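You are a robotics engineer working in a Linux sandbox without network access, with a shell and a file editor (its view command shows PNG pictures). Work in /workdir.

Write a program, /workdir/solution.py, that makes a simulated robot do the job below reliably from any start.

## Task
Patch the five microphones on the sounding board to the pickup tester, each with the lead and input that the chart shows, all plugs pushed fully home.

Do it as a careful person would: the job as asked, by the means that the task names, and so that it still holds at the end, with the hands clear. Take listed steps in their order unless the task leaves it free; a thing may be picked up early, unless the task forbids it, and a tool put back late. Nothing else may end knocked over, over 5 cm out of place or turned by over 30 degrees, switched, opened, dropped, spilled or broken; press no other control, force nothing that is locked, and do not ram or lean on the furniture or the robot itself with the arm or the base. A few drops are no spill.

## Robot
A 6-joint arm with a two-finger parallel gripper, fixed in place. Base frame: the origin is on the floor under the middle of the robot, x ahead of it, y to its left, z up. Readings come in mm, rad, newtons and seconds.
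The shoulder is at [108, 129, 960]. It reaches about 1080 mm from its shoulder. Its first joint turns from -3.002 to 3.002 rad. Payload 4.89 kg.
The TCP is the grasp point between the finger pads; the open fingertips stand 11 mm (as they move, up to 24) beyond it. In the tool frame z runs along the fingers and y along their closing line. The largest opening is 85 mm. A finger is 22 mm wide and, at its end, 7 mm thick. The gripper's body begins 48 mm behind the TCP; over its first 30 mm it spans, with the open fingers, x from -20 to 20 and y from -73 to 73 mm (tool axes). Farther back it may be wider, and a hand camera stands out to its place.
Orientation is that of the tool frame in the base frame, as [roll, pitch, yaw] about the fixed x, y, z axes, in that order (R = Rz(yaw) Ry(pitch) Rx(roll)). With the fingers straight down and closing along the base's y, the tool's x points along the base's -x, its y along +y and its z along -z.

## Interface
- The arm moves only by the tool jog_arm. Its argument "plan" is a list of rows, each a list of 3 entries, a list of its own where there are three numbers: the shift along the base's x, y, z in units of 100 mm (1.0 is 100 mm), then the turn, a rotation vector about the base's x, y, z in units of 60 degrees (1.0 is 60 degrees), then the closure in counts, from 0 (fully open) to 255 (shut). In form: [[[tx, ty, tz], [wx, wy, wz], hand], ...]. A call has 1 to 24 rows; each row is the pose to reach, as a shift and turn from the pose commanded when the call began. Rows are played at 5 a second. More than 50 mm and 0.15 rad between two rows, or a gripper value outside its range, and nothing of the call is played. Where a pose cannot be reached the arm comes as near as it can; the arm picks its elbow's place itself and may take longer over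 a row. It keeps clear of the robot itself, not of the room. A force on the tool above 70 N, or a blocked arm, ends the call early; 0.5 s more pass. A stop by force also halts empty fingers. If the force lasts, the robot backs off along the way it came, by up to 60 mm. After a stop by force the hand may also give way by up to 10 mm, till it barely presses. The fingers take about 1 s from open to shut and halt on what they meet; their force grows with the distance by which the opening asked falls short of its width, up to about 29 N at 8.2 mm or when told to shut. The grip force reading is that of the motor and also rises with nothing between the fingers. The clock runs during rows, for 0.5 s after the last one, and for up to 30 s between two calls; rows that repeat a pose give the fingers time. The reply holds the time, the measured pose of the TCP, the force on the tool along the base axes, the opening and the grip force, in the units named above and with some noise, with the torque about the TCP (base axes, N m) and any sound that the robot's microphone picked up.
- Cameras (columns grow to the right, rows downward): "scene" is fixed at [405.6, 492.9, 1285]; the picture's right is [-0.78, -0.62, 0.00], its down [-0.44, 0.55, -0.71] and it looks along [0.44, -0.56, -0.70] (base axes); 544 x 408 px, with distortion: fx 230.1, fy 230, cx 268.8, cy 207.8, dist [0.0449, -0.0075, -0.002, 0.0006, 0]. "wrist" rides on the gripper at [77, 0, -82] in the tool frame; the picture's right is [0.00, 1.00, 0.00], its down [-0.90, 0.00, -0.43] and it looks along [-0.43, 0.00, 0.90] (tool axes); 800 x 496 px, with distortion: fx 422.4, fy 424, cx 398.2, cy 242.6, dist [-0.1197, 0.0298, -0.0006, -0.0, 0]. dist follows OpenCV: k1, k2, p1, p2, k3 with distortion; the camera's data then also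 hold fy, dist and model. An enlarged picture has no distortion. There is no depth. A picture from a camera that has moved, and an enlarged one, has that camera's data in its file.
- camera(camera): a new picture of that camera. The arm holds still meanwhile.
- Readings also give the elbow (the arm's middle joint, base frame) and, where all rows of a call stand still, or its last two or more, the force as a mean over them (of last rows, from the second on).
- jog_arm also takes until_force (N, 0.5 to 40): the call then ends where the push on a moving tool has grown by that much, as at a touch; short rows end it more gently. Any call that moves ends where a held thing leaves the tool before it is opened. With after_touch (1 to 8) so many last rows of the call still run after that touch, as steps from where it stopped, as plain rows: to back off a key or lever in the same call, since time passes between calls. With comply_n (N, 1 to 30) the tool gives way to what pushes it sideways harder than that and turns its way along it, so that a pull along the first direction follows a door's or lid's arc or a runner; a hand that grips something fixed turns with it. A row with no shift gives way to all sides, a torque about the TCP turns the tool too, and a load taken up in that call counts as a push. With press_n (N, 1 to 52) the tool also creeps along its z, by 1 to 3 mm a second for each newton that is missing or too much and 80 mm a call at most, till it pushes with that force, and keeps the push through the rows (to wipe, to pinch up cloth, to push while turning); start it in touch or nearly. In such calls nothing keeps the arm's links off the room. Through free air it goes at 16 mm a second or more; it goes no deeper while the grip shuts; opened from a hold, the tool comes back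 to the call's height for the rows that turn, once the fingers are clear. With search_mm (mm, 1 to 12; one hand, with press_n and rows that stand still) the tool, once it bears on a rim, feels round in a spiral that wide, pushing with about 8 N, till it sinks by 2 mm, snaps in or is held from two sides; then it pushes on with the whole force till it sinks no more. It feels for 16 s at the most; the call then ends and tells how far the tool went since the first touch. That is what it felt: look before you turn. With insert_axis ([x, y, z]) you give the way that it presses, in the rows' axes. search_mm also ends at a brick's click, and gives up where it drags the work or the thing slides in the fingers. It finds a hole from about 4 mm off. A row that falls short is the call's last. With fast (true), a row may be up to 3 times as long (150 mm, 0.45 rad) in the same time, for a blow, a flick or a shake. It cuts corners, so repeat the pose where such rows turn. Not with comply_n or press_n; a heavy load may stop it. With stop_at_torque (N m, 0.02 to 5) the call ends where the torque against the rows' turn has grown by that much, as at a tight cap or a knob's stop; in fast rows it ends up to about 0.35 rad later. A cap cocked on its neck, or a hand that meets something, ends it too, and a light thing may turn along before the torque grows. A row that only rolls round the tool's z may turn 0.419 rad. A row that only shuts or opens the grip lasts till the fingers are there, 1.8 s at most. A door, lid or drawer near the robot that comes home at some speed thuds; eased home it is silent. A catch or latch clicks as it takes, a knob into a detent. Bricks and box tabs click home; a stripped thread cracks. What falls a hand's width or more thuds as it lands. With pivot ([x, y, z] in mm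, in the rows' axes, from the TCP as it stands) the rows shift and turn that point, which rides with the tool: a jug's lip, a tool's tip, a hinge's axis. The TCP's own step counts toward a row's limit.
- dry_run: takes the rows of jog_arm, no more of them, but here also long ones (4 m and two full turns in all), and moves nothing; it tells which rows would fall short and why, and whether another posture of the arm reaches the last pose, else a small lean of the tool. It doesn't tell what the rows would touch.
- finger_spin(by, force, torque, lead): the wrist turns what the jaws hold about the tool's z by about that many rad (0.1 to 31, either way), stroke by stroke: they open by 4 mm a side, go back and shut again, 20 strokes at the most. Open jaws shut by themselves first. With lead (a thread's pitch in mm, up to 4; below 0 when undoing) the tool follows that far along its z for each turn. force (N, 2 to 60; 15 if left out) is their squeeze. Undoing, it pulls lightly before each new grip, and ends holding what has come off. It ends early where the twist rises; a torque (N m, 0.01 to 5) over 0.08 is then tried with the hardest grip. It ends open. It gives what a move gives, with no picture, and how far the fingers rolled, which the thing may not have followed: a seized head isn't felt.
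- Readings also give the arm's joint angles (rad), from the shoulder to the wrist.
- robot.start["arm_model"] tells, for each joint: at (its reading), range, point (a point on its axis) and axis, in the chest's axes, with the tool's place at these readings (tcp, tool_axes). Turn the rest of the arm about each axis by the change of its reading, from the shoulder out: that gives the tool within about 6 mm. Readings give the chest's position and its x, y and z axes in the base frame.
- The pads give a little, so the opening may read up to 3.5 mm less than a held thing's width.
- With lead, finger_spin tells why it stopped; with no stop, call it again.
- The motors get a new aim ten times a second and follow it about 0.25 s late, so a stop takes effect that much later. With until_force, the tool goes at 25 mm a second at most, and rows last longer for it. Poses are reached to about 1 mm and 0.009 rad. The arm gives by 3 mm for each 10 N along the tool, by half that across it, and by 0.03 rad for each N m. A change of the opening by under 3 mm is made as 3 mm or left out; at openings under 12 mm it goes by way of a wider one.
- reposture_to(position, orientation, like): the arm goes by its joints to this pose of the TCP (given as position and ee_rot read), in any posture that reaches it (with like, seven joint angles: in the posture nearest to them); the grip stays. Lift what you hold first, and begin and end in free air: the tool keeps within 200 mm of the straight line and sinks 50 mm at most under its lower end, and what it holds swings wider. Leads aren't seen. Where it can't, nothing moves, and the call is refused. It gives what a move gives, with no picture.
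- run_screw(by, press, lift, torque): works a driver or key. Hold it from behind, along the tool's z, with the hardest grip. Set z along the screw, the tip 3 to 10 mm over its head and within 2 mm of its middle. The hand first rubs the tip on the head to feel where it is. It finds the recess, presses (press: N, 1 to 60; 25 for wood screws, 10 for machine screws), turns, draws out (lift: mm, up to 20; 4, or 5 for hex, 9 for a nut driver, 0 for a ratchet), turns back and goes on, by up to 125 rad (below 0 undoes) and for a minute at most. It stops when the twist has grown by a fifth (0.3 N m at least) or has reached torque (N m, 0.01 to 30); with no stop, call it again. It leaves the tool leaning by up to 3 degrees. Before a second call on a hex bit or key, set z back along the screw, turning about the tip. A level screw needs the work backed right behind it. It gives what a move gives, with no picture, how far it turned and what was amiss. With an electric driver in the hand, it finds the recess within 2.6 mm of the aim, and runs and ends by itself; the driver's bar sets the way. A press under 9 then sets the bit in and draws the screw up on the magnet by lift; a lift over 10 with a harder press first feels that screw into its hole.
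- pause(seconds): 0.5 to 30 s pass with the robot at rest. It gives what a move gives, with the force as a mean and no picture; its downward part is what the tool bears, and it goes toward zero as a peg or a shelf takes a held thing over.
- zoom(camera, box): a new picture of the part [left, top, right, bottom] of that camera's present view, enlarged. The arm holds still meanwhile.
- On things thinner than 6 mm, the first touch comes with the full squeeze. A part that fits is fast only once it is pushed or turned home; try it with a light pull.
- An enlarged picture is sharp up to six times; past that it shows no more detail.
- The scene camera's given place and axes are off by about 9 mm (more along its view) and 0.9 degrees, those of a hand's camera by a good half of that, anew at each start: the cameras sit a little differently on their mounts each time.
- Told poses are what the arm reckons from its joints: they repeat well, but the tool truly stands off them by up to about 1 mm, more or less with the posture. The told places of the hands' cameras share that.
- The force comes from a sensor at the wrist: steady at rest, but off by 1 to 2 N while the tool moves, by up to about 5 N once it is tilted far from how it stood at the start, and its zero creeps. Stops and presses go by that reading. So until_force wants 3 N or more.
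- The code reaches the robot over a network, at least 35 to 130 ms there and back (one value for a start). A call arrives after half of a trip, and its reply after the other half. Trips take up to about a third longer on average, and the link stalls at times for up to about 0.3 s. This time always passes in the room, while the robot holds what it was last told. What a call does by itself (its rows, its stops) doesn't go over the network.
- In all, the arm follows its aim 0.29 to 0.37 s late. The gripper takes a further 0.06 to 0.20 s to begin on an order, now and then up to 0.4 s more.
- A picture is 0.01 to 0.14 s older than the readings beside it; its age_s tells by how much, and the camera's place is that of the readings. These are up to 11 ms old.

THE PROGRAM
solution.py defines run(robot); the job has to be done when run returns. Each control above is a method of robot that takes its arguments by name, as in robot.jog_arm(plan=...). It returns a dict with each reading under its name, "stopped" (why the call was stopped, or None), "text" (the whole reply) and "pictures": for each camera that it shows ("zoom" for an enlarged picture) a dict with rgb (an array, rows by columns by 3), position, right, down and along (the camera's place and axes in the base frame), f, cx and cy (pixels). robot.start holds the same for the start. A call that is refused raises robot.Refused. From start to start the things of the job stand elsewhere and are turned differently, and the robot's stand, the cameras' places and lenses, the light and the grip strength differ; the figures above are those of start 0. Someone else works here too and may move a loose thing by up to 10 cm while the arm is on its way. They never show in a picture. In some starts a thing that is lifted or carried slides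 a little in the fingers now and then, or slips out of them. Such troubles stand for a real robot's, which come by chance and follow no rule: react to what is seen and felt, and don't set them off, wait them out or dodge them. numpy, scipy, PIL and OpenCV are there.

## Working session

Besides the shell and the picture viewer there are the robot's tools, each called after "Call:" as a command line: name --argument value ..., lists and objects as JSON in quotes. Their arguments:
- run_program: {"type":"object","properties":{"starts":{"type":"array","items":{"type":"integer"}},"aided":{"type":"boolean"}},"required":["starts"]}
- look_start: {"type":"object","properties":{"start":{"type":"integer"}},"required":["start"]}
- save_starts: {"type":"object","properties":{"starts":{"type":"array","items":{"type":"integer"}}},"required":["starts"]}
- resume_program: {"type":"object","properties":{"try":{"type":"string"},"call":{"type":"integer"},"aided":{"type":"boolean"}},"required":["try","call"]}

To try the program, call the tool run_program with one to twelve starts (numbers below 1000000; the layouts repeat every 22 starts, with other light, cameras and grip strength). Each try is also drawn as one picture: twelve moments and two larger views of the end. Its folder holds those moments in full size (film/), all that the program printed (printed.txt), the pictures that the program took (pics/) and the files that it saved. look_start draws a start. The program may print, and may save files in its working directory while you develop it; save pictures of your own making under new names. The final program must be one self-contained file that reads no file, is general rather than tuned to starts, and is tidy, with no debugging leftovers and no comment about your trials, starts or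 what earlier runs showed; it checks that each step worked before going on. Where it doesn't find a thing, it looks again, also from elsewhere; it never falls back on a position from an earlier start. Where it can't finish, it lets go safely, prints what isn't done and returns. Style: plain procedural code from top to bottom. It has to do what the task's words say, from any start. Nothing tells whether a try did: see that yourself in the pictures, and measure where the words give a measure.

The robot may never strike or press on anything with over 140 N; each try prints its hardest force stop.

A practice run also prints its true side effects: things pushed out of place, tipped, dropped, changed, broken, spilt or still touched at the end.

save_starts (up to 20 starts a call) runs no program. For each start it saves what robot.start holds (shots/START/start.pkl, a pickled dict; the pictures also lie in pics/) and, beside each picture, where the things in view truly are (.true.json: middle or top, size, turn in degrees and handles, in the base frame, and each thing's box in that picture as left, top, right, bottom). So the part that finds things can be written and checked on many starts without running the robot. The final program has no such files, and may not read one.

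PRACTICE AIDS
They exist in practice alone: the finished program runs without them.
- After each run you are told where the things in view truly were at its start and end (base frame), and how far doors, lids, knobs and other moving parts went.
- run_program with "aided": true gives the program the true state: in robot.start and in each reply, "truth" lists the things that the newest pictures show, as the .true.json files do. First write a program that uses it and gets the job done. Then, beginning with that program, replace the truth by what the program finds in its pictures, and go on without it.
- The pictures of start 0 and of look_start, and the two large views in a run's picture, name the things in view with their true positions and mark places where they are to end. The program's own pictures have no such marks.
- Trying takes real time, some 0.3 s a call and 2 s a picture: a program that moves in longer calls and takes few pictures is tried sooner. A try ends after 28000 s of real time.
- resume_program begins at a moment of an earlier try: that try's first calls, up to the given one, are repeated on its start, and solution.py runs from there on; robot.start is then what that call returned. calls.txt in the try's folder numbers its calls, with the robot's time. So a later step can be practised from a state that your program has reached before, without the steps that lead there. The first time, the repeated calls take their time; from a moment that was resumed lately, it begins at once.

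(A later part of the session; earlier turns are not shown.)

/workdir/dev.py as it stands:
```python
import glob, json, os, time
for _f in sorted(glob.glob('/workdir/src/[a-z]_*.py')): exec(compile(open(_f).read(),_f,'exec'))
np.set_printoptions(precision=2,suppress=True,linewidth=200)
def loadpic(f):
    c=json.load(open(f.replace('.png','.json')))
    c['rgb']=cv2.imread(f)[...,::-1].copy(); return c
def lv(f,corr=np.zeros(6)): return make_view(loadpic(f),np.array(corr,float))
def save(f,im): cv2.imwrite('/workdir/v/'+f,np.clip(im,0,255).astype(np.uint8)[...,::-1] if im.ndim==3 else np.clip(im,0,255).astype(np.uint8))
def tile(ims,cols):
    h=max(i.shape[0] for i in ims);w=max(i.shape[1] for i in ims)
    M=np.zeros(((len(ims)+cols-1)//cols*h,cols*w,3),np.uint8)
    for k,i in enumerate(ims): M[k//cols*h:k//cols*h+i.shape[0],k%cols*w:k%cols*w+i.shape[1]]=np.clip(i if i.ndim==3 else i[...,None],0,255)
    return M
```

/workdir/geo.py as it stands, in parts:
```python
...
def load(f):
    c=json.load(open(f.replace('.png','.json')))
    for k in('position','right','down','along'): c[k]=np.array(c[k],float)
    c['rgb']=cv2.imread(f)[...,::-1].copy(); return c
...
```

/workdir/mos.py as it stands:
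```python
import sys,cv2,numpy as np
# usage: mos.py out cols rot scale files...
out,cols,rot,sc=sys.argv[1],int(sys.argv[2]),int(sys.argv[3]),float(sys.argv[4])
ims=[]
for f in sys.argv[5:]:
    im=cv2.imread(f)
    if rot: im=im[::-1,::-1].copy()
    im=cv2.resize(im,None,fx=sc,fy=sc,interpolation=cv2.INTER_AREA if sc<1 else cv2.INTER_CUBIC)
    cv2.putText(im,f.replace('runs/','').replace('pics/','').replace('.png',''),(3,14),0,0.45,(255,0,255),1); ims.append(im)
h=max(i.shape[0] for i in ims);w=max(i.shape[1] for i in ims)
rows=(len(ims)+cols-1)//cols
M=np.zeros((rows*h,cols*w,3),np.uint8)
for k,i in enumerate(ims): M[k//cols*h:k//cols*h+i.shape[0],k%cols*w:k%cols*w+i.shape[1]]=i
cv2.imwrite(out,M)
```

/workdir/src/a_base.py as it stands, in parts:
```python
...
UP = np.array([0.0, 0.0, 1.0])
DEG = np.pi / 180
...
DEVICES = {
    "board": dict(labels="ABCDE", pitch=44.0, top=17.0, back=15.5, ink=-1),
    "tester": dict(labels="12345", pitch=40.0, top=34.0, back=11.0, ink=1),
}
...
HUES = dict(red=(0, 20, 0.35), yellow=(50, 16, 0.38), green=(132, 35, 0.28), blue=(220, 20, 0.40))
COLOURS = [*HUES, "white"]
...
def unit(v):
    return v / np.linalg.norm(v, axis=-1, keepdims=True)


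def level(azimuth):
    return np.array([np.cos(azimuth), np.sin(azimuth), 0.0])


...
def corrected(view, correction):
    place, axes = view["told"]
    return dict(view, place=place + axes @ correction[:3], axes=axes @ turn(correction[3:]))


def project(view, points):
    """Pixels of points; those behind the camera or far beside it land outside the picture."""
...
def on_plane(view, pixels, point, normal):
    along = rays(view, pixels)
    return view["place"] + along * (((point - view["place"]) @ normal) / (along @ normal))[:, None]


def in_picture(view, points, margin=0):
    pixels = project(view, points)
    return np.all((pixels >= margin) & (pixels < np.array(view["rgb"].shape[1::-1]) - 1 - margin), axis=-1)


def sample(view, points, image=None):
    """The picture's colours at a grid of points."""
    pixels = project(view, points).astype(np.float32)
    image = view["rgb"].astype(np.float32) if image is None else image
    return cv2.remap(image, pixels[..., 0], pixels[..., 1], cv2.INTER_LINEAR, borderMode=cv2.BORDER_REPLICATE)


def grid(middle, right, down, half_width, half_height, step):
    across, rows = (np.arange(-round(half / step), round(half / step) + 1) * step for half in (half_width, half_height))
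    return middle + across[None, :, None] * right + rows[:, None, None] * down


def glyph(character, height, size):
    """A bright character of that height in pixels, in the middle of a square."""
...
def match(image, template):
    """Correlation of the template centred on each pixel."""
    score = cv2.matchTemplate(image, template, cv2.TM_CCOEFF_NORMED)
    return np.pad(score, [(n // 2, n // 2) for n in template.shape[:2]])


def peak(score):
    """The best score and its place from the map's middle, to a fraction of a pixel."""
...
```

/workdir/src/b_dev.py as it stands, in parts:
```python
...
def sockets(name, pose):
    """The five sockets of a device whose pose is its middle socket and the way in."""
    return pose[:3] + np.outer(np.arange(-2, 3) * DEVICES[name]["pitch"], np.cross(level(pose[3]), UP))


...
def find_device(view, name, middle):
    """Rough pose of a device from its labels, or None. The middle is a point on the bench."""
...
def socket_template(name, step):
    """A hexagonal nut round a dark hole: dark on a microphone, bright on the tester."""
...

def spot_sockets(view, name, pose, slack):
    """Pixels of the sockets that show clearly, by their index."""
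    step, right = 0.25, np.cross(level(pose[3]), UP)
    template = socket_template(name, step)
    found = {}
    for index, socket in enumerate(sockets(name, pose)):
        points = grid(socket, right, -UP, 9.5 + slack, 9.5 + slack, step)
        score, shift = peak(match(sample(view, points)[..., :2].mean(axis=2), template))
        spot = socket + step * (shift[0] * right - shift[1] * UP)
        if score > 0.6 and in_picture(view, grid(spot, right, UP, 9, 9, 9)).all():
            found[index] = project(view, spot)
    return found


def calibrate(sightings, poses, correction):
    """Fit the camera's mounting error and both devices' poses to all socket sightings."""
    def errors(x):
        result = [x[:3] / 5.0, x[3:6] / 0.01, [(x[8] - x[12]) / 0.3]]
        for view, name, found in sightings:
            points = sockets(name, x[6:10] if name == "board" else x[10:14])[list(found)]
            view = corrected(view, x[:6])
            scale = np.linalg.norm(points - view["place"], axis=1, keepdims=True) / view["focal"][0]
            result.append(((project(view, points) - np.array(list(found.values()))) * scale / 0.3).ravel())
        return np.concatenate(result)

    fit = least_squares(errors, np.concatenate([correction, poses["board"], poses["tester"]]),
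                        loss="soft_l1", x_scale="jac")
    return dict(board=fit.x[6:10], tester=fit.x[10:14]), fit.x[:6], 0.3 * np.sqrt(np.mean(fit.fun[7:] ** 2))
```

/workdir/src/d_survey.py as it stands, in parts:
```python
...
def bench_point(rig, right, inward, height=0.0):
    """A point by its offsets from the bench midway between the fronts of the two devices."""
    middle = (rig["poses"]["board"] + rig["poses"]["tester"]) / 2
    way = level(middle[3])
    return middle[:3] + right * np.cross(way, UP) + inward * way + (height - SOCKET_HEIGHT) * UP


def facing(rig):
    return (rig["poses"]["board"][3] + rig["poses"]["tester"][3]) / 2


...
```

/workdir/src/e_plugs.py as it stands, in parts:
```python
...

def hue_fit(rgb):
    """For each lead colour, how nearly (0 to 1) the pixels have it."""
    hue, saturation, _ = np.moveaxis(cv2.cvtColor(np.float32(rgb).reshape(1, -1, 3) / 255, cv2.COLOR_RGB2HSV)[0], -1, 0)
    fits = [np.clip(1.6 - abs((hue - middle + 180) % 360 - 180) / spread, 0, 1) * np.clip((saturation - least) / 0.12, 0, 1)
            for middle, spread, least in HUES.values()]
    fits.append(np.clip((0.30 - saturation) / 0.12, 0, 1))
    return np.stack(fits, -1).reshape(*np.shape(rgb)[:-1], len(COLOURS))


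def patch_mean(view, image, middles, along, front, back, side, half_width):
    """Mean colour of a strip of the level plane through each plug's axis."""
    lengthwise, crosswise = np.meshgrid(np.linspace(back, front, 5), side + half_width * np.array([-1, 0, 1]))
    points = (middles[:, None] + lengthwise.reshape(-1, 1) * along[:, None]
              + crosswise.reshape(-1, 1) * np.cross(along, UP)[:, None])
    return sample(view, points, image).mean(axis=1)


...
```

View /workdir/v/a.png

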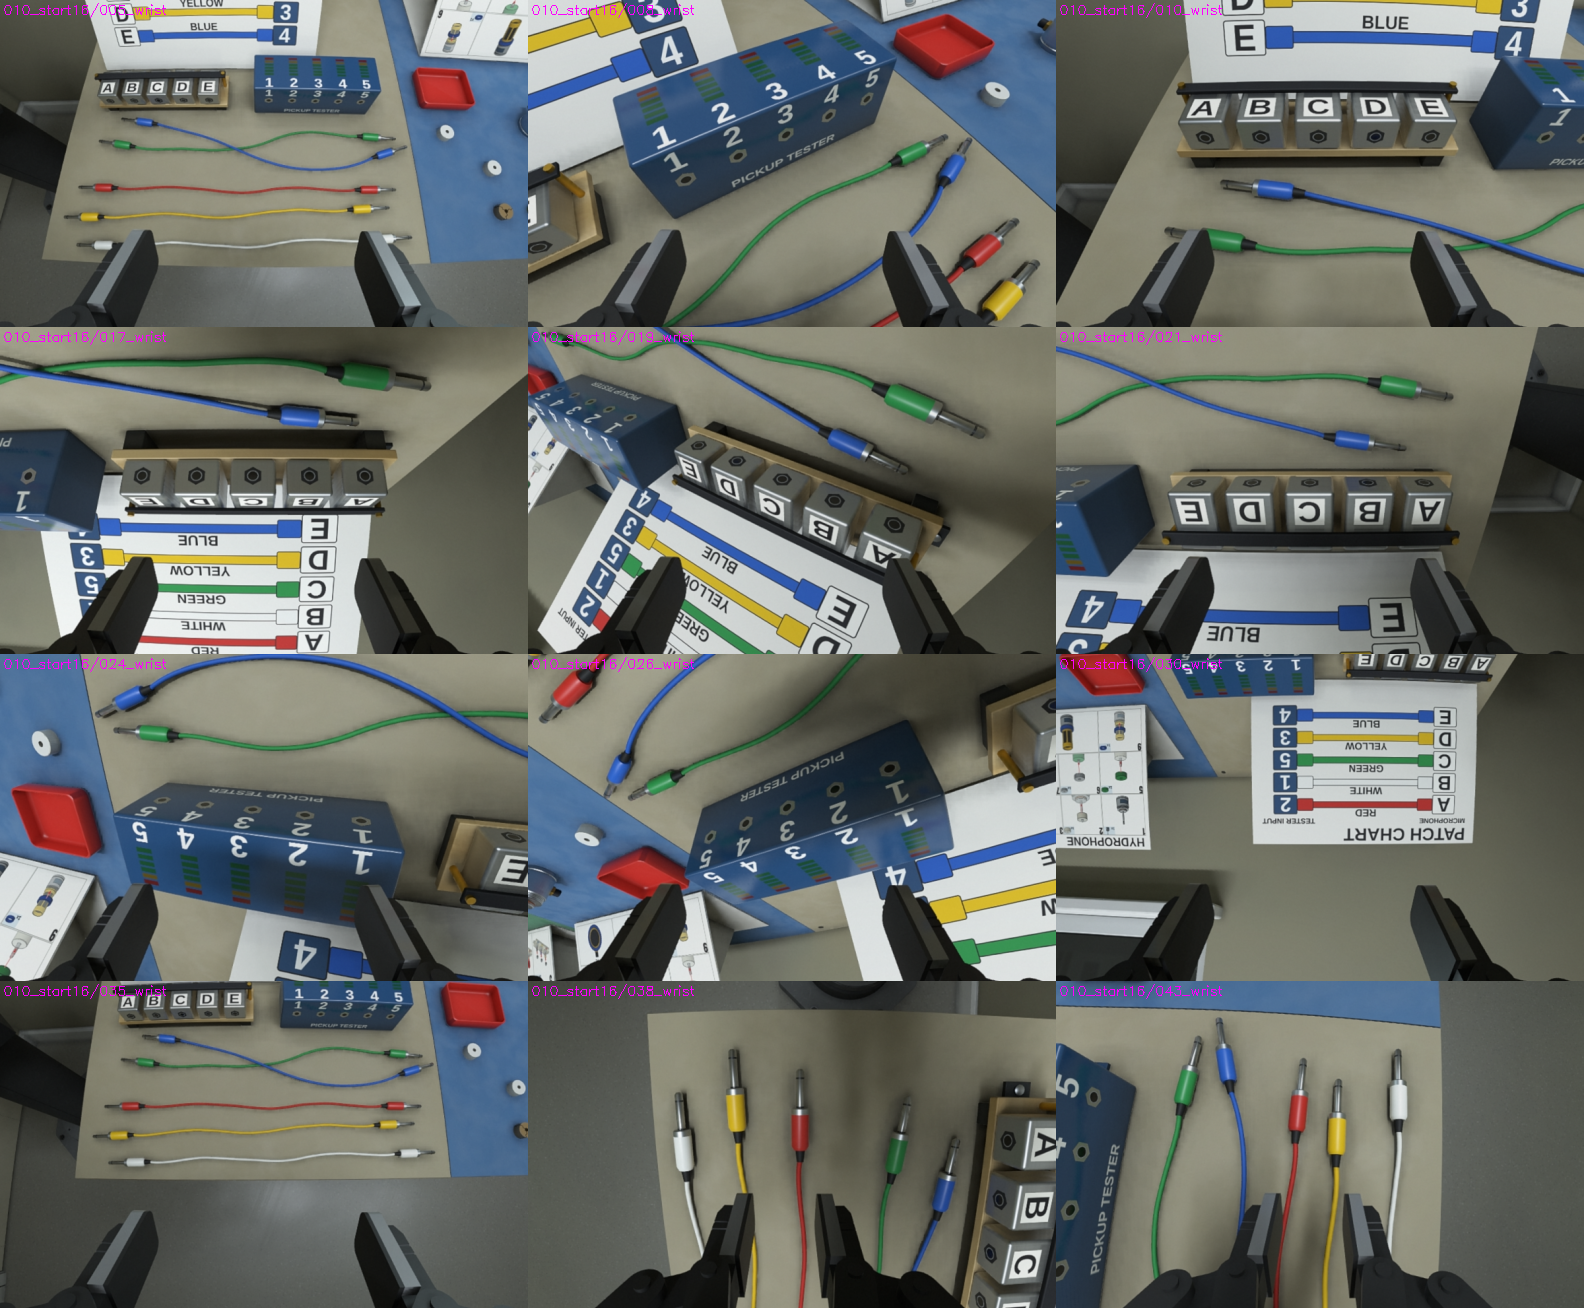

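```bash
cd /workdir && cat > t5.py <<'EOF'
from dev import *
import pickle
ims=[]
for s in (11,16,20,5):
    fs=sorted(glob.glob('runs/010_start%d/pics/*wrist.png'%s))[1:-4]
    rig=pickle.load(open('runs/010_start%d/rig.pkl'%s,'rb'))
    print(s,len(fs),rig['poses'],rig['correction'])
    for f in fs:
        v=lv(f)
        for name in DEVICES:
            pose=rig['poses'][name]
            if not in_picture(v,sockets(name,pose)).all() or np.linalg.norm(v['place']-pose[:3])>260: continue
            step, right = 0.25, np.cross(level(pose[3]), UP)
            template = socket_template(name, step)
            out=[]
            for socket in sockets(name, pose):
                points = grid(socket, right, -UP, 9.5 + 15, 9.5 + 15, step)
                score, shift = peak(match(sample(v, points)[..., :2].mean(axis=2), template))
                out.append('%.2f (%.1f %.1f)'%(score,*(shift*step)))
            print('  ',f[-13:],name,out)
            ims.append(sample(v,grid(pose[:3],right,-UP,125,40,0.6)))
save('a.png',tile(ims,4))
EOF
python3 t5.py
```

```text
11 7 {'board': array([351.57, 377.94, 786.  ,   2.36]), 'tester': array([543.1 , 571.53, 786.  ,   2.36])} [0. 0. 0. 0. 0. 0.]
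   008_wrist.png tester ['0.92 (-4.3 8.9)', '0.92 (-0.8 9.2)', '0.87 (3.1 9.4)', '0.88 (7.1 9.7)', '0.87 (11.2 10.1)']
   010_wrist.png board ['0.98 (-2.5 0.4)', '0.98 (-1.1 0.5)', '0.97 (0.6 0.7)', '0.98 (2.4 0.8)', '0.97 (4.4 1.0)']
   017_wrist.png board ['0.56 (5.6 4.2)', '0.82 (-14.9 5.2)', '0.96 (-13.8 5.3)', '0.96 (-11.4 5.3)', '0.97 (-9.1 5.3)']
   019_wrist.png board ['0.48 (2.3 2.0)', '0.50 (9.7 -14.7)', '0.55 (10.0 -9.3)', '0.53 (12.2 -8.4)', '0.38 (7.7 7.2)']
   022_wrist.png tester ['0.21 (-3.7 -12.7)', '0.34 (-14.8 6.9)', '0.50 (-10.8 6.9)', '0.46 (-4.5 3.3)', '0.65 (1.8 6.2)']
   024_wrist.png tester ['0.32 (-13.1 -14.0)', '0.76 (-14.9 6.6)', '0.93 (-13.8 6.6)', '0.94 (-11.6 6.8)', '0.93 (-9.2 6.9)']
16 8 {'board': array([424.96, 361.89, 786.  ,   2.35]), 'tester': array([615.28, 551.99, 786.  ,   2.35])} [0. 0. 0. 0. 0. 0.]
   008_wrist.png tester ['0.96 (-1.7 -2.6)', '0.94 (-2.9 -2.6)', '0.94 (-4.3 -2.7)', '0.94 (-5.9 -2.8)', '0.93 (-7.6 -2.8)']
   010_wrist.png board ['0.98 (0.5 1.6)', '0.95 (0.2 1.6)', '0.96 (-0.2 1.6)', '0.97 (-0.9 1.5)', '0.97 (-1.7 1.5)']
   017_wrist.png board ['0.92 (9.5 -10.9)', '0.93 (7.6 -10.7)', '0.93 (5.7 -10.6)', '0.94 (3.7 -10.6)', '0.94 (1.7 -10.5)']
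   019_wrist.png board ['0.61 (-14.9 11.1)', '0.54 (-0.7 -14.9)', '0.54 (14.1 9.8)', '0.54 (-12.8 9.7)', '0.65 (-3.8 9.9)']
   021_wrist.png board ['0.57 (11.4 -11.7)', '0.49 (-9.2 -11.6)', '0.47 (-9.2 -12.8)', '0.47 (14.9 -12.0)', '0.60 (-2.3 -12.0)']
   024_wrist.png tester ['0.25 (6.5 -10.1)', '0.23 (-9.2 -8.7)', '0.26 (10.6 -8.6)', '0.27 (-8.5 -9.7)', '0.18 (8.6 -9.7)']
   026_wrist.png tester ['0.81 (8.1 -14.9)', '0.78 (5.4 -14.9)', '0.77 (2.8 -14.9)', '0.76 (-0.0 -14.9)', '0.73 (-2.7 -14.9)']
20 8 {'board': array([420.08, 452.51, 786.  ,   2.34]), 'tester': array([611.75, 641.12, 786.  ,   2.33])} [0. 0. 0. 0. 0. 0.]
   008_wrist.png tester ['0.84 (2.6 6.8)', '0.92 (3.8 6.2)', '0.91 (4.9 5.2)', '0.92 (5.5 4.5)', '0.95 (5.6 3.8)']
   010_wrist.png board ['0.97 (-2.8 1.1)', '0.97 (-2.3 1.0)', '0.98 (-1.9 0.8)', '0.98 (-1.7 0.7)', '0.98 (-1.7 0.6)']
   017_wrist.png board ['0.57 (7.2 14.3)', '0.90 (-14.9 11.7)', '0.97 (-13.7 11.8)', '0.98 (-12.1 11.8)', '0.98 (-10.8 11.9)']
   019_wrist.png board ['0.57 (14.9 -4.9)', '0.48 (14.5 -5.2)', '0.37 (12.2 -6.4)', '0.31 (-9.8 -6.0)', '0.33 (4.4 -14.9)']
   021_wrist.png board ['0.44 (6.0 6.5)', '0.53 (11.8 -11.3)', '0.58 (10.8 14.9)', '0.59 (-13.2 0.6)', '0.57 (-9.2 1.9)']
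   024_wrist.png tester ['0.29 (-14.2 -4.3)', '0.60 (-10.1 14.9)', '0.45 (-3.0 13.3)', '0.37 (3.5 14.9)', '0.43 (9.4 9.9)']
   026_wrist.png tester ['0.80 (-12.4 14.9)', '0.92 (-10.5 14.9)', '0.93 (-9.0 14.6)', '0.93 (-7.9 14.0)', '0.94 (-7.3 13.5)']
5 10 {'board': array([458.27, 405.93, 785.67,   2.35]), 'tester': array([649.79, 596.22, 785.65,   2.35])} [ 0.28 -4.95 -6.31 -0.01  0.   -0.  ]
   018_wrist.png tester ['0.81 (0.1 4.5)', '0.87 (-0.5 4.4)', '0.90 (-1.1 4.3)', '0.90 (-1.6 4.3)', '0.95 (-2.2 4.2)']
   020_wrist.png board ['0.95 (0.0 4.3)', '0.96 (-0.6 4.4)', '0.97 (-1.2 4.5)', '0.97 (-1.7 4.6)', '0.97 (-2.1 4.7)']
   027_wrist.png board ['0.95 (4.1 -3.5)', '0.95 (2.5 -3.4)', '0.96 (1.0 -3.3)', '0.97 (-0.5 -3.3)', '0.97 (-1.9 -3.2)']
   029_wrist.png board ['0.93 (2.4 -5.0)', '0.95 (0.5 -4.7)', '0.96 (-1.2 -4.4)', '0.96 (-2.8 -4.2)', '0.96 (-4.2 -3.8)']
   032_wrist.png board ['0.89 (7.0 -9.2)', '0.89 (4.0 -8.8)', '0.89 (1.2 -8.7)', '0.90 (-1.6 -8.3)', '0.92 (-4.3 -8.2)']
   034_wrist.png tester ['0.83 (3.8 -9.1)', '0.82 (1.1 -8.7)', '0.81 (-1.4 -8.2)', '0.82 (-3.7 -7.9)', '0.88 (-5.7 -7.5)']
   037_wrist.png tester ['0.87 (4.0 -4.8)', '0.92 (2.3 -4.3)', '0.92 (0.8 -4.0)', '0.93 (-0.8 -3.7)', '0.94 (-2.4 -3.4)']
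```

View /workdir/v/a.png

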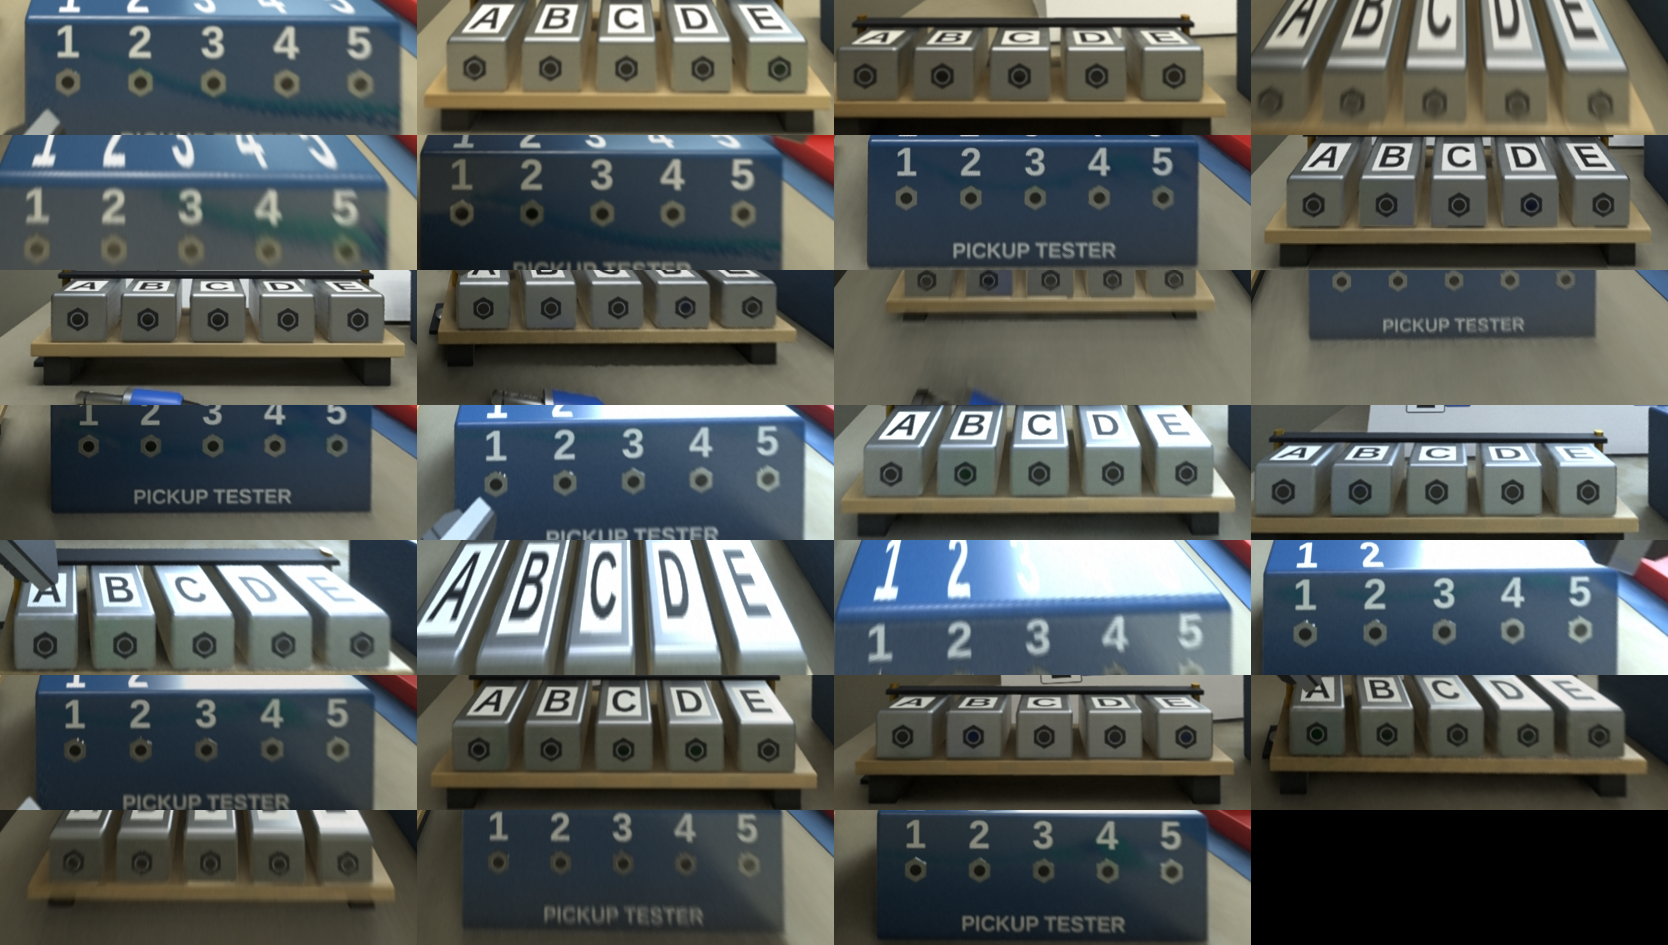

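```bash
cd /workdir && python3 - <<'EOF'
import re
s=open('src/b_dev.py').read()
a=s.index('def spot_sockets'); 
s=s[:a]+'''def spot_sockets(view, name, pose, slack):
    """Pixels of the sockets that show clearly, by their index. The row is found first, then each socket."""
    step, right = 0.25, np.cross(level(pose[3]), UP)
    template = socket_template(name, step)
    scores = [match(sample(view, grid(socket, right, -UP, 9.5 + slack, 9.5 + slack, step))[..., :2].mean(axis=2), template)
              for socket in sockets(name, pose)]
    row = ndimage.gaussian_filter(sum(ndimage.maximum_filter(score, 40) for score in scores), 6)
    near = ndimage.maximum_filter(row == row.max(), 80)
    found = {}
    for index, socket in enumerate(sockets(name, pose)):
        score, shift = peak(scores[index] * near)
        spot = socket + step * (shift[0] * right - shift[1] * UP)
        if score > 0.7 and in_picture(view, grid(spot, right, UP, 9, 9, 9)).all():
            found[index] = project(view, spot)
    return found


def calibrate(sightings, poses, correction):
    """Fit the camera's mounting error and both devices' poses to all socket sightings."""
    guess = np.concatenate([correction, poses["board"], poses["tester"]])

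    def errors(x):
        result = [x[:3] / 5.0, x[3:6] / 0.01, (x[6:] - guess[6:]) / np.tile([20, 20, 5, 0.05], 2), [(x[8] - x[12]) / 0.3]]
        for view, name, found in sightings:
            points = sockets(name, x[6:10] if name == "board" else x[10:14])[list(found)]
            view = corrected(view, x[:6])
            scale = np.linalg.norm(points - view["place"], axis=1, keepdims=True) / view["focal"][0]
            result.append(((project(view, points) - np.array(list(found.values()))) * scale / 0.3).ravel())
        return np.concatenate(result)

    fit = least_squares(errors, guess, loss="soft_l1", x_scale="jac")
    return dict(board=fit.x[6:10], tester=fit.x[10:14]), fit.x[:6], 0.3 * np.sqrt(np.mean(fit.fun[15:] ** 2))


'''
open('src/b_dev.py','w').write(s)
EOF
cat > t6.py <<'EOF'
from dev import *
import pickle
for s in (1,3,5,7,9,11,12,14,16,18,20,21):
    fs=sorted(glob.glob('runs/010_start%d/pics/*wrist.png'%s))[1:-4]
    V=[lv(f) for f in fs]
    poses={}
    t=time.time()
    for k,v in enumerate(V):
        tgt=on_plane(v,[[400,205]],740*UP,UP)[0]
        for n in DEVICES.keys()-poses.keys():
            p=find_device(v,n,tgt)
            if p is not None: poses[n]=p
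        if len(poses)==2: break
    t1=time.time()-t
    corr=np.zeros(6); S=[]
    for v in V[k+1:]:
        n=min(DEVICES,key=lambda n:np.linalg.norm(project(v,poses[n][:3])-[400,205]))
        f=spot_sockets(corrected(v,corr),n,poses[n],28)
        if len(f)>=3:
            S.append((v,n,f)); poses,corr,m=calibrate(S,poses,corr)
    S=[(v,n,spot_sockets(corrected(v,corr),n,poses[n],3)) for v,n,_ in S]
    poses,corr,m=calibrate(S,poses,corr)
    print(s,k,len(V)-k-1,[len(x[2]) for x in S],'%.2f'%m,corr[:3],corr[3:]/DEG,poses['board'][:3],(poses['tester']-poses['board'])[:3],np.array([poses['board'][3],poses['tester'][3]])/DEG,'%.1f %.1f'%(t1,time.time()-t-t1))
    pickle.dump(dict(poses=poses,correction=corr),open('runs/010_start%d/cal.pkl'%s,'wb'))
EOF
python3 t6.py
python3 mos.py v/a.png 3 1 0.66 $(for s in 1 3 5 7 9 11 12 14 16 18 20 21; do ls runs/010_start$s/pics/*wrist.png | tail -4 | head -1; done)
```

```text
1 0 7 [5, 5, 5, 5, 5, 5, 5] 0.16 [-0.01  0.37 -3.12] [0.07 0.07 0.46] [493.33 370.08 786.38] [191.16 190.69   0.16] [134.8  134.82] 3.8 0.6
3 0 7 [5, 5, 5, 5, 5, 5, 5] 0.11 [-0.8   0.91 -3.43] [-0.16  0.26  0.21] [421.95 371.57 785.77] [190.87 190.82   0.09] [135.12 135.09] 3.8 0.6
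5 2 7 [5, 5, 5, 5, 5, 5, 5] 0.11 [ 0.28 -4.95 -6.32] [-0.6   0.19 -0.1 ] [458.27 405.93 785.67] [191.52 190.29  -0.02] [134.91 134.84] 8.1 0.6
7 0 6 [5, 5, 5, 5, 5, 5] 0.09 [ 6.53 -1.6  -1.68] [-0.04  0.2   0.17] [422.46 300.37 785.95] [191.08 190.87   0.19] [134.89 134.88] 4.1 0.5
9 0 7 [5, 5, 5, 5, 5, 5, 5] 0.10 [1.07 0.83 4.75] [0.06 0.08 0.31] [421.22 440.08 785.75] [191.05 190.87  -0.04] [135.06 135.03] 3.5 0.6
11 0 6 [5, 5, 5, 5, 4, 5] 0.09 [-6.51  2.61  4.8 ] [ 0.11 -0.11  0.09] [350.04 370.55 785.84] [191.14 190.83   0.25] [134.93 134.95] 3.5 0.5
12 0 7 [5, 5, 5, 5, 5, 4, 5] 0.10 [-0.27  4.27  0.04] [ 0.12  0.33 -0.64] [526.71 335.34 785.5 ] [191.11 190.83   0.25] [135.01 135.07] 3.7 0.6
14 0 7 [5, 5, 5, 5, 5, 5, 5] 0.07 [0.12 1.31 3.12] [-0.17  0.27 -0.31] [421.21 441.9  785.5 ] [191.05 190.69   0.16] [134.92 134.9 ] 3.9 0.6
16 0 7 [5, 5, 5, 5, 5, 5, 5] 0.06 [ 2.49 -6.03  1.7 ] [ 0.28  0.2  -0.24] [421.25 369.76 785.9 ] [191.08 190.92  -0.1 ] [134.92 134.92] 3.9 0.6
18 0 6 [5, 5, 5, 5, 5, 5] 0.14 [3.02 0.76 3.83] [ 0.45  0.15 -0.03] [387.24 335.05 785.78] [191.28 190.65   0.09] [134.92 134.92] 3.5 0.6
20 0 7 [5, 5, 5, 5, 5, 5, 5] 0.09 [-5.71  6.07 -4.9 ] [-0.17  0.02 -0.36] [421.14 440.45 785.71] [191.27 190.94   0.02] [134.86 134.85] 4.0 0.6
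21 0 7 [5, 5, 5, 5, 5, 5, 5] 0.08 [-5.64  3.57  2.78] [-0.2   0.37 -0.04] [492.32 370.96 785.43] [191.28 190.76  -0.05] [135.01 134.97] 3.8 0.6
```

View /workdir/v/a.png

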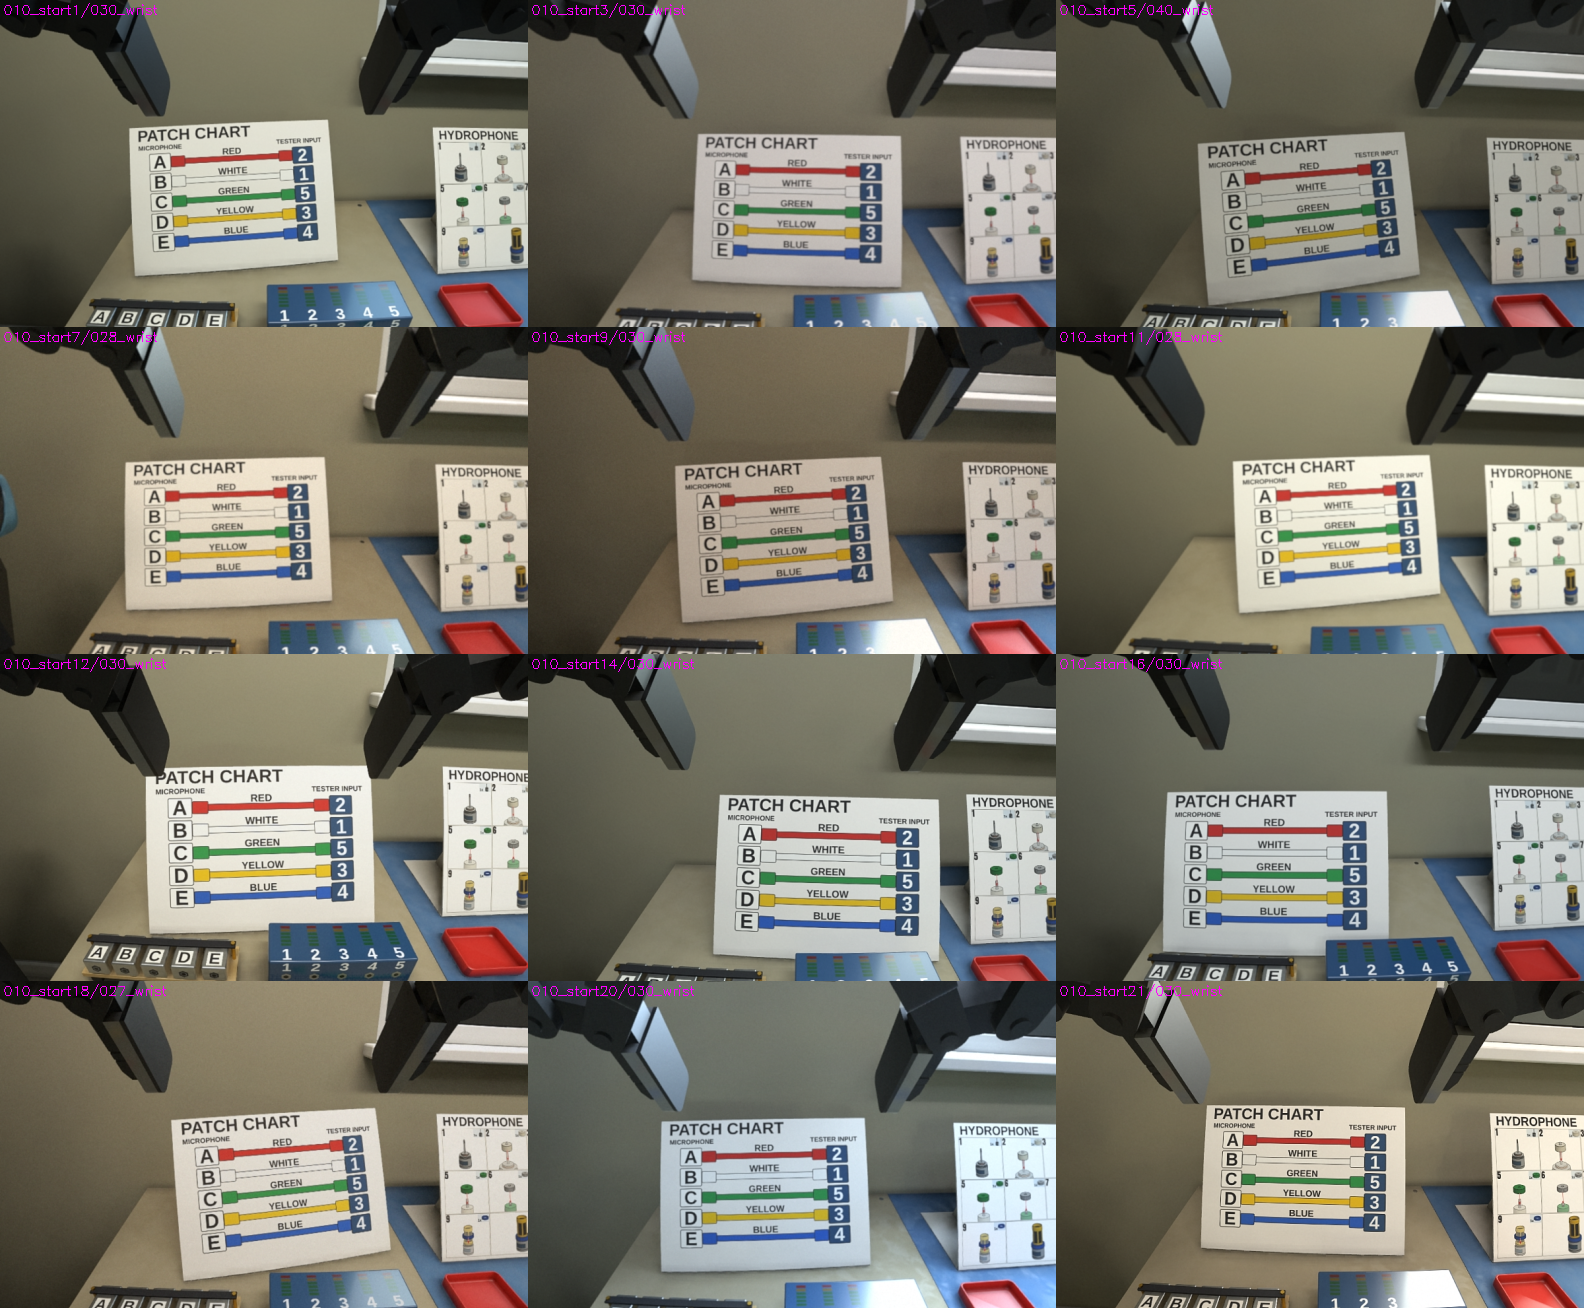

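```bash
cd /workdir && git init -q 2>/dev/null; mv src/e_plugs.py src/f_plugs.py; cat > src/e_chart.py <<'EOF'
# ------------------------------------------------------------------ the chart

def hue_fit(rgb):
    """For each lead colour, how nearly (0 to 1) the pixels have it."""
    hsv = cv2.cvtColor(np.float32(rgb).reshape(1, -1, 3) / 255, cv2.COLOR_RGB2HSV)[0]
    hue, saturation = hsv[:, 0], hsv[:, 1]
    fits = [np.clip(1.6 - abs((hue - middle + 180) % 360 - 180) / spread, 0, 1) * np.clip((saturation - least) / 0.12, 0, 1)
            for middle, spread, least in HUES.values()]
    fits.append(np.clip((0.30 - saturation) / 0.12, 0, 1))
    return np.stack(fits, -1).reshape(*np.shape(rgb)[:-1], len(COLOURS))


def find_column(image, characters):
    """The characters of an evenly spaced column, top first, with their pixels; None if there is none."""
    scores = np.array([np.max([match(image, ndimage.gaussian_filter(glyph(character, height, height + 7 | 1), 1))
                               for height in (14, 16, 18, 20, 23, 26)], axis=0) for character in characters])
    best = scores.max(axis=0)
    spots = np.argwhere((best == ndimage.maximum_filter(best, 15)) & (best > 0.6))
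    scores = ndimage.maximum_filter(scores, (1, 11, 5))
    found = []
    for top, bottom in itertools.combinations(spots, 2):
        drop, drift = bottom - top
        if 90 < drop < 260 and abs(drift) < 0.5 * drop:
            places = np.linspace(top, bottom, len(characters)).round().astype(int)
            table = scores[:, places[:, 0], places[:, 1]].T
            rows, order = linear_sum_assignment(table, maximize=True)
            if table[rows, order].min() > 0.6 and np.array_equal(order, table.argmax(axis=1)):
                found.append((table[rows, order].sum(), [characters[i] for i in order], places))
    return max(found, key=lambda entry: entry[0])[1:] if found else None


def parse_chart(view, middle):
    """For each lead colour the index of its socket on each device, or None. The chart stands near the middle."""
    sight = unit(middle - view["place"])
    right = unit(np.cross(sight, UP))
    image = sample(view, grid(middle, right, np.cross(sight, right), 400, 220, 1.2))
    columns = [find_column(device["ink"] * image.min(axis=2), device["labels"]) for device in DEVICES.values()]
    if any(column is None for column in columns):
        return None
    (letters, starts), (digits, ends) = columns
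    bars = np.linspace(starts, ends, 40)[10:30].round().astype(int)
    colours = np.median(image[bars[..., 0], bars[..., 1]], axis=0)
    paper = colours[colours.min(axis=1).argmax()]
    fits = hue_fit(colours / paper * 200)
    rows, order = linear_sum_assignment(fits, maximize=True)
    if fits[rows, order].min() < 0.5:
        return None
    return {COLOURS[order[row]]: dict(board=DEVICES["board"]["labels"].index(letters[row]),
                                      tester=DEVICES["tester"]["labels"].index(digits[row])) for row in rows}


EOF
python3 - <<'EOF'
s=open('/workdir/src/f_plugs.py').read()
a=s.index('def hue_fit');b=s.index('def patch_mean')
open('/workdir/src/f_plugs.py','w').write(s[:a]+s[b:])
EOF
cat > t7.py <<'EOF'
from dev import *
import pickle
_fc=find_column
for s in (1,3,5,7,9,11,12,14,16,18,20,21):
    f=sorted(glob.glob('runs/010_start%d/pics/*wrist.png'%s))[-4]
    rig=pickle.load(open('runs/010_start%d/cal.pkl'%s,'rb'))
    t=time.time()
    v=lv(f,rig['correction']); middle=bench_point(rig,30,230,130)
    r=parse_chart(v,middle)
    sight = unit(middle - v["place"]); right = unit(np.cross(sight, UP))
    image = sample(v, grid(middle, right, np.cross(sight, right), 400, 220, 1.2))
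    info=[]
    for d in DEVICES.values():
        c=find_column(d['ink']*image.min(axis=2),d['labels'])
        if c is None: info.append(None); continue
        sc=np.array([[match(d['ink']*image.min(axis=2), ndimage.gaussian_filter(glyph(ch, h, h + 7 | 1), 1)) for h in (14,16,18,20,23,26)] for ch in c[0]])
        sc=ndimage.maximum_filter(sc,(1,1,11,5))[:,:,c[1][:,0],c[1][:,1]]
        T=sc.max(axis=1)
        info.append((np.diag(T).min().round(2),(np.diag(T)-(T-np.eye(5)).max(axis=0)).min().round(2),sc[range(5),:,range(5)].argmax(axis=1),c[1][-1]-c[1][0]))
    print(s,r and [(k,'ABCDE'[x['board']],x['tester']+1) for k,x in r.items()]==[('red','A',2),('white','B',1),('green','C',5),('yellow','D',3),('blue','E',4)],info)
EOF
python3 t7.py
```

```text
1 True [(np.float32(0.86), np.float64(0.08), array([3, 3, 3, 3, 3]), array([136,   9])), (np.float32(0.93), np.float64(0.16), array([3, 3, 3, 3, 3]), array([129,   6]))]
3 True [(np.float32(0.92), np.float64(0.11), array([3, 3, 3, 3, 3]), array([134,  -1])), (np.float32(0.91), np.float64(0.12), array([4, 4, 3, 3, 3]), array([136,  -7]))]
5 True [(np.float32(0.87), np.float64(0.12), array([4, 4, 4, 4, 4]), array([145,  16])), (np.float32(0.89), np.float64(0.15), array([3, 3, 3, 3, 3]), array([132,  10]))]
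7 True [(np.float32(0.88), np.float64(0.09), array([3, 4, 4, 3, 3]), array([136,   9])), (np.float32(0.93), np.float64(0.14), array([3, 3, 3, 3, 3]), array([130,   5]))]
9 True [(np.float32(0.89), np.float64(0.14), array([4, 4, 4, 4, 3]), array([140,  12])), (np.float32(0.92), np.float64(0.15), array([3, 3, 3, 3, 3]), array([131,   6]))]
11 True [(np.float32(0.9), np.float64(0.11), array([3, 3, 3, 3, 3]), array([133,   7])), (np.float32(0.93), np.float64(0.16), array([3, 3, 3, 3, 3]), array([128,   2]))]
12 True [(np.float32(0.9), np.float64(0.12), array([4, 4, 4, 4, 4]), array([147,   8])), (np.float32(0.91), np.float64(0.15), array([4, 4, 4, 4, 4]), array([141,   4]))]
14 True [(np.float32(0.87), np.float64(0.14), array([4, 4, 4, 4, 3]), array([143,  -1])), (np.float32(0.92), np.float64(0.18), array([4, 4, 4, 4, 4]), array([144,  -6]))]
16 True [(np.float32(0.92), np.float64(0.13), array([4, 4, 4, 4, 4]), array([149,   4])), (np.float32(0.93), np.float64(0.17), array([4, 4, 4, 4, 4]), array([147,   1]))]
18 True [(np.float32(0.85), np.float64(0.1), array([4, 4, 4, 4, 4]), array([142,  14])), (np.float32(0.9), np.float64(0.15), array([3, 3, 3, 3, 3]), array([131,   8]))]
20 True [(np.float32(0.88), np.float64(0.09), array([3, 3, 3, 3, 3]), array([136,   5])), (np.float32(0.92), np.float64(0.15), array([3, 3, 3, 3, 3]), array([133,  -1]))]
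21 True [(np.float32(0.87), np.float64(0.12), array([3, 3, 3, 3, 3]), array([129,   0])), (np.float32(0.9), np.float64(0.13), array([3, 3, 3, 3, 3]), array([132,  -5]))]
```

```bash
cd /workdir && sed -i 's/for height in (14, 16, 18, 20, 23, 26)/for height in (16, 18, 20, 23, 26, 30)/' src/e_chart.py && cat > t8.py <<'EOF'
from dev import *
import pickle
ims=[]
for s in (1,3,5,7,9,11,12,14,16,18,20,21):
    f=sorted(glob.glob('runs/010_start%d/pics/*wrist.png'%s))[-3]
    rig=pickle.load(open('runs/010_start%d/cal.pkl'%s,'rb'))
    v=lv(f,rig['correction']); w=level(facing(rig))
    im=sample(v,grid(bench_point(rig,0,-130,7),np.cross(w,UP),-w,390,200,1.5)).astype(np.uint8)
    cv2.putText(im,str(s),(3,14),0,0.5,(255,0,255),1); ims.append(im)
save('a.png',tile(ims,3))
EOF
python3 t8.py
```

```text
(no output)
```

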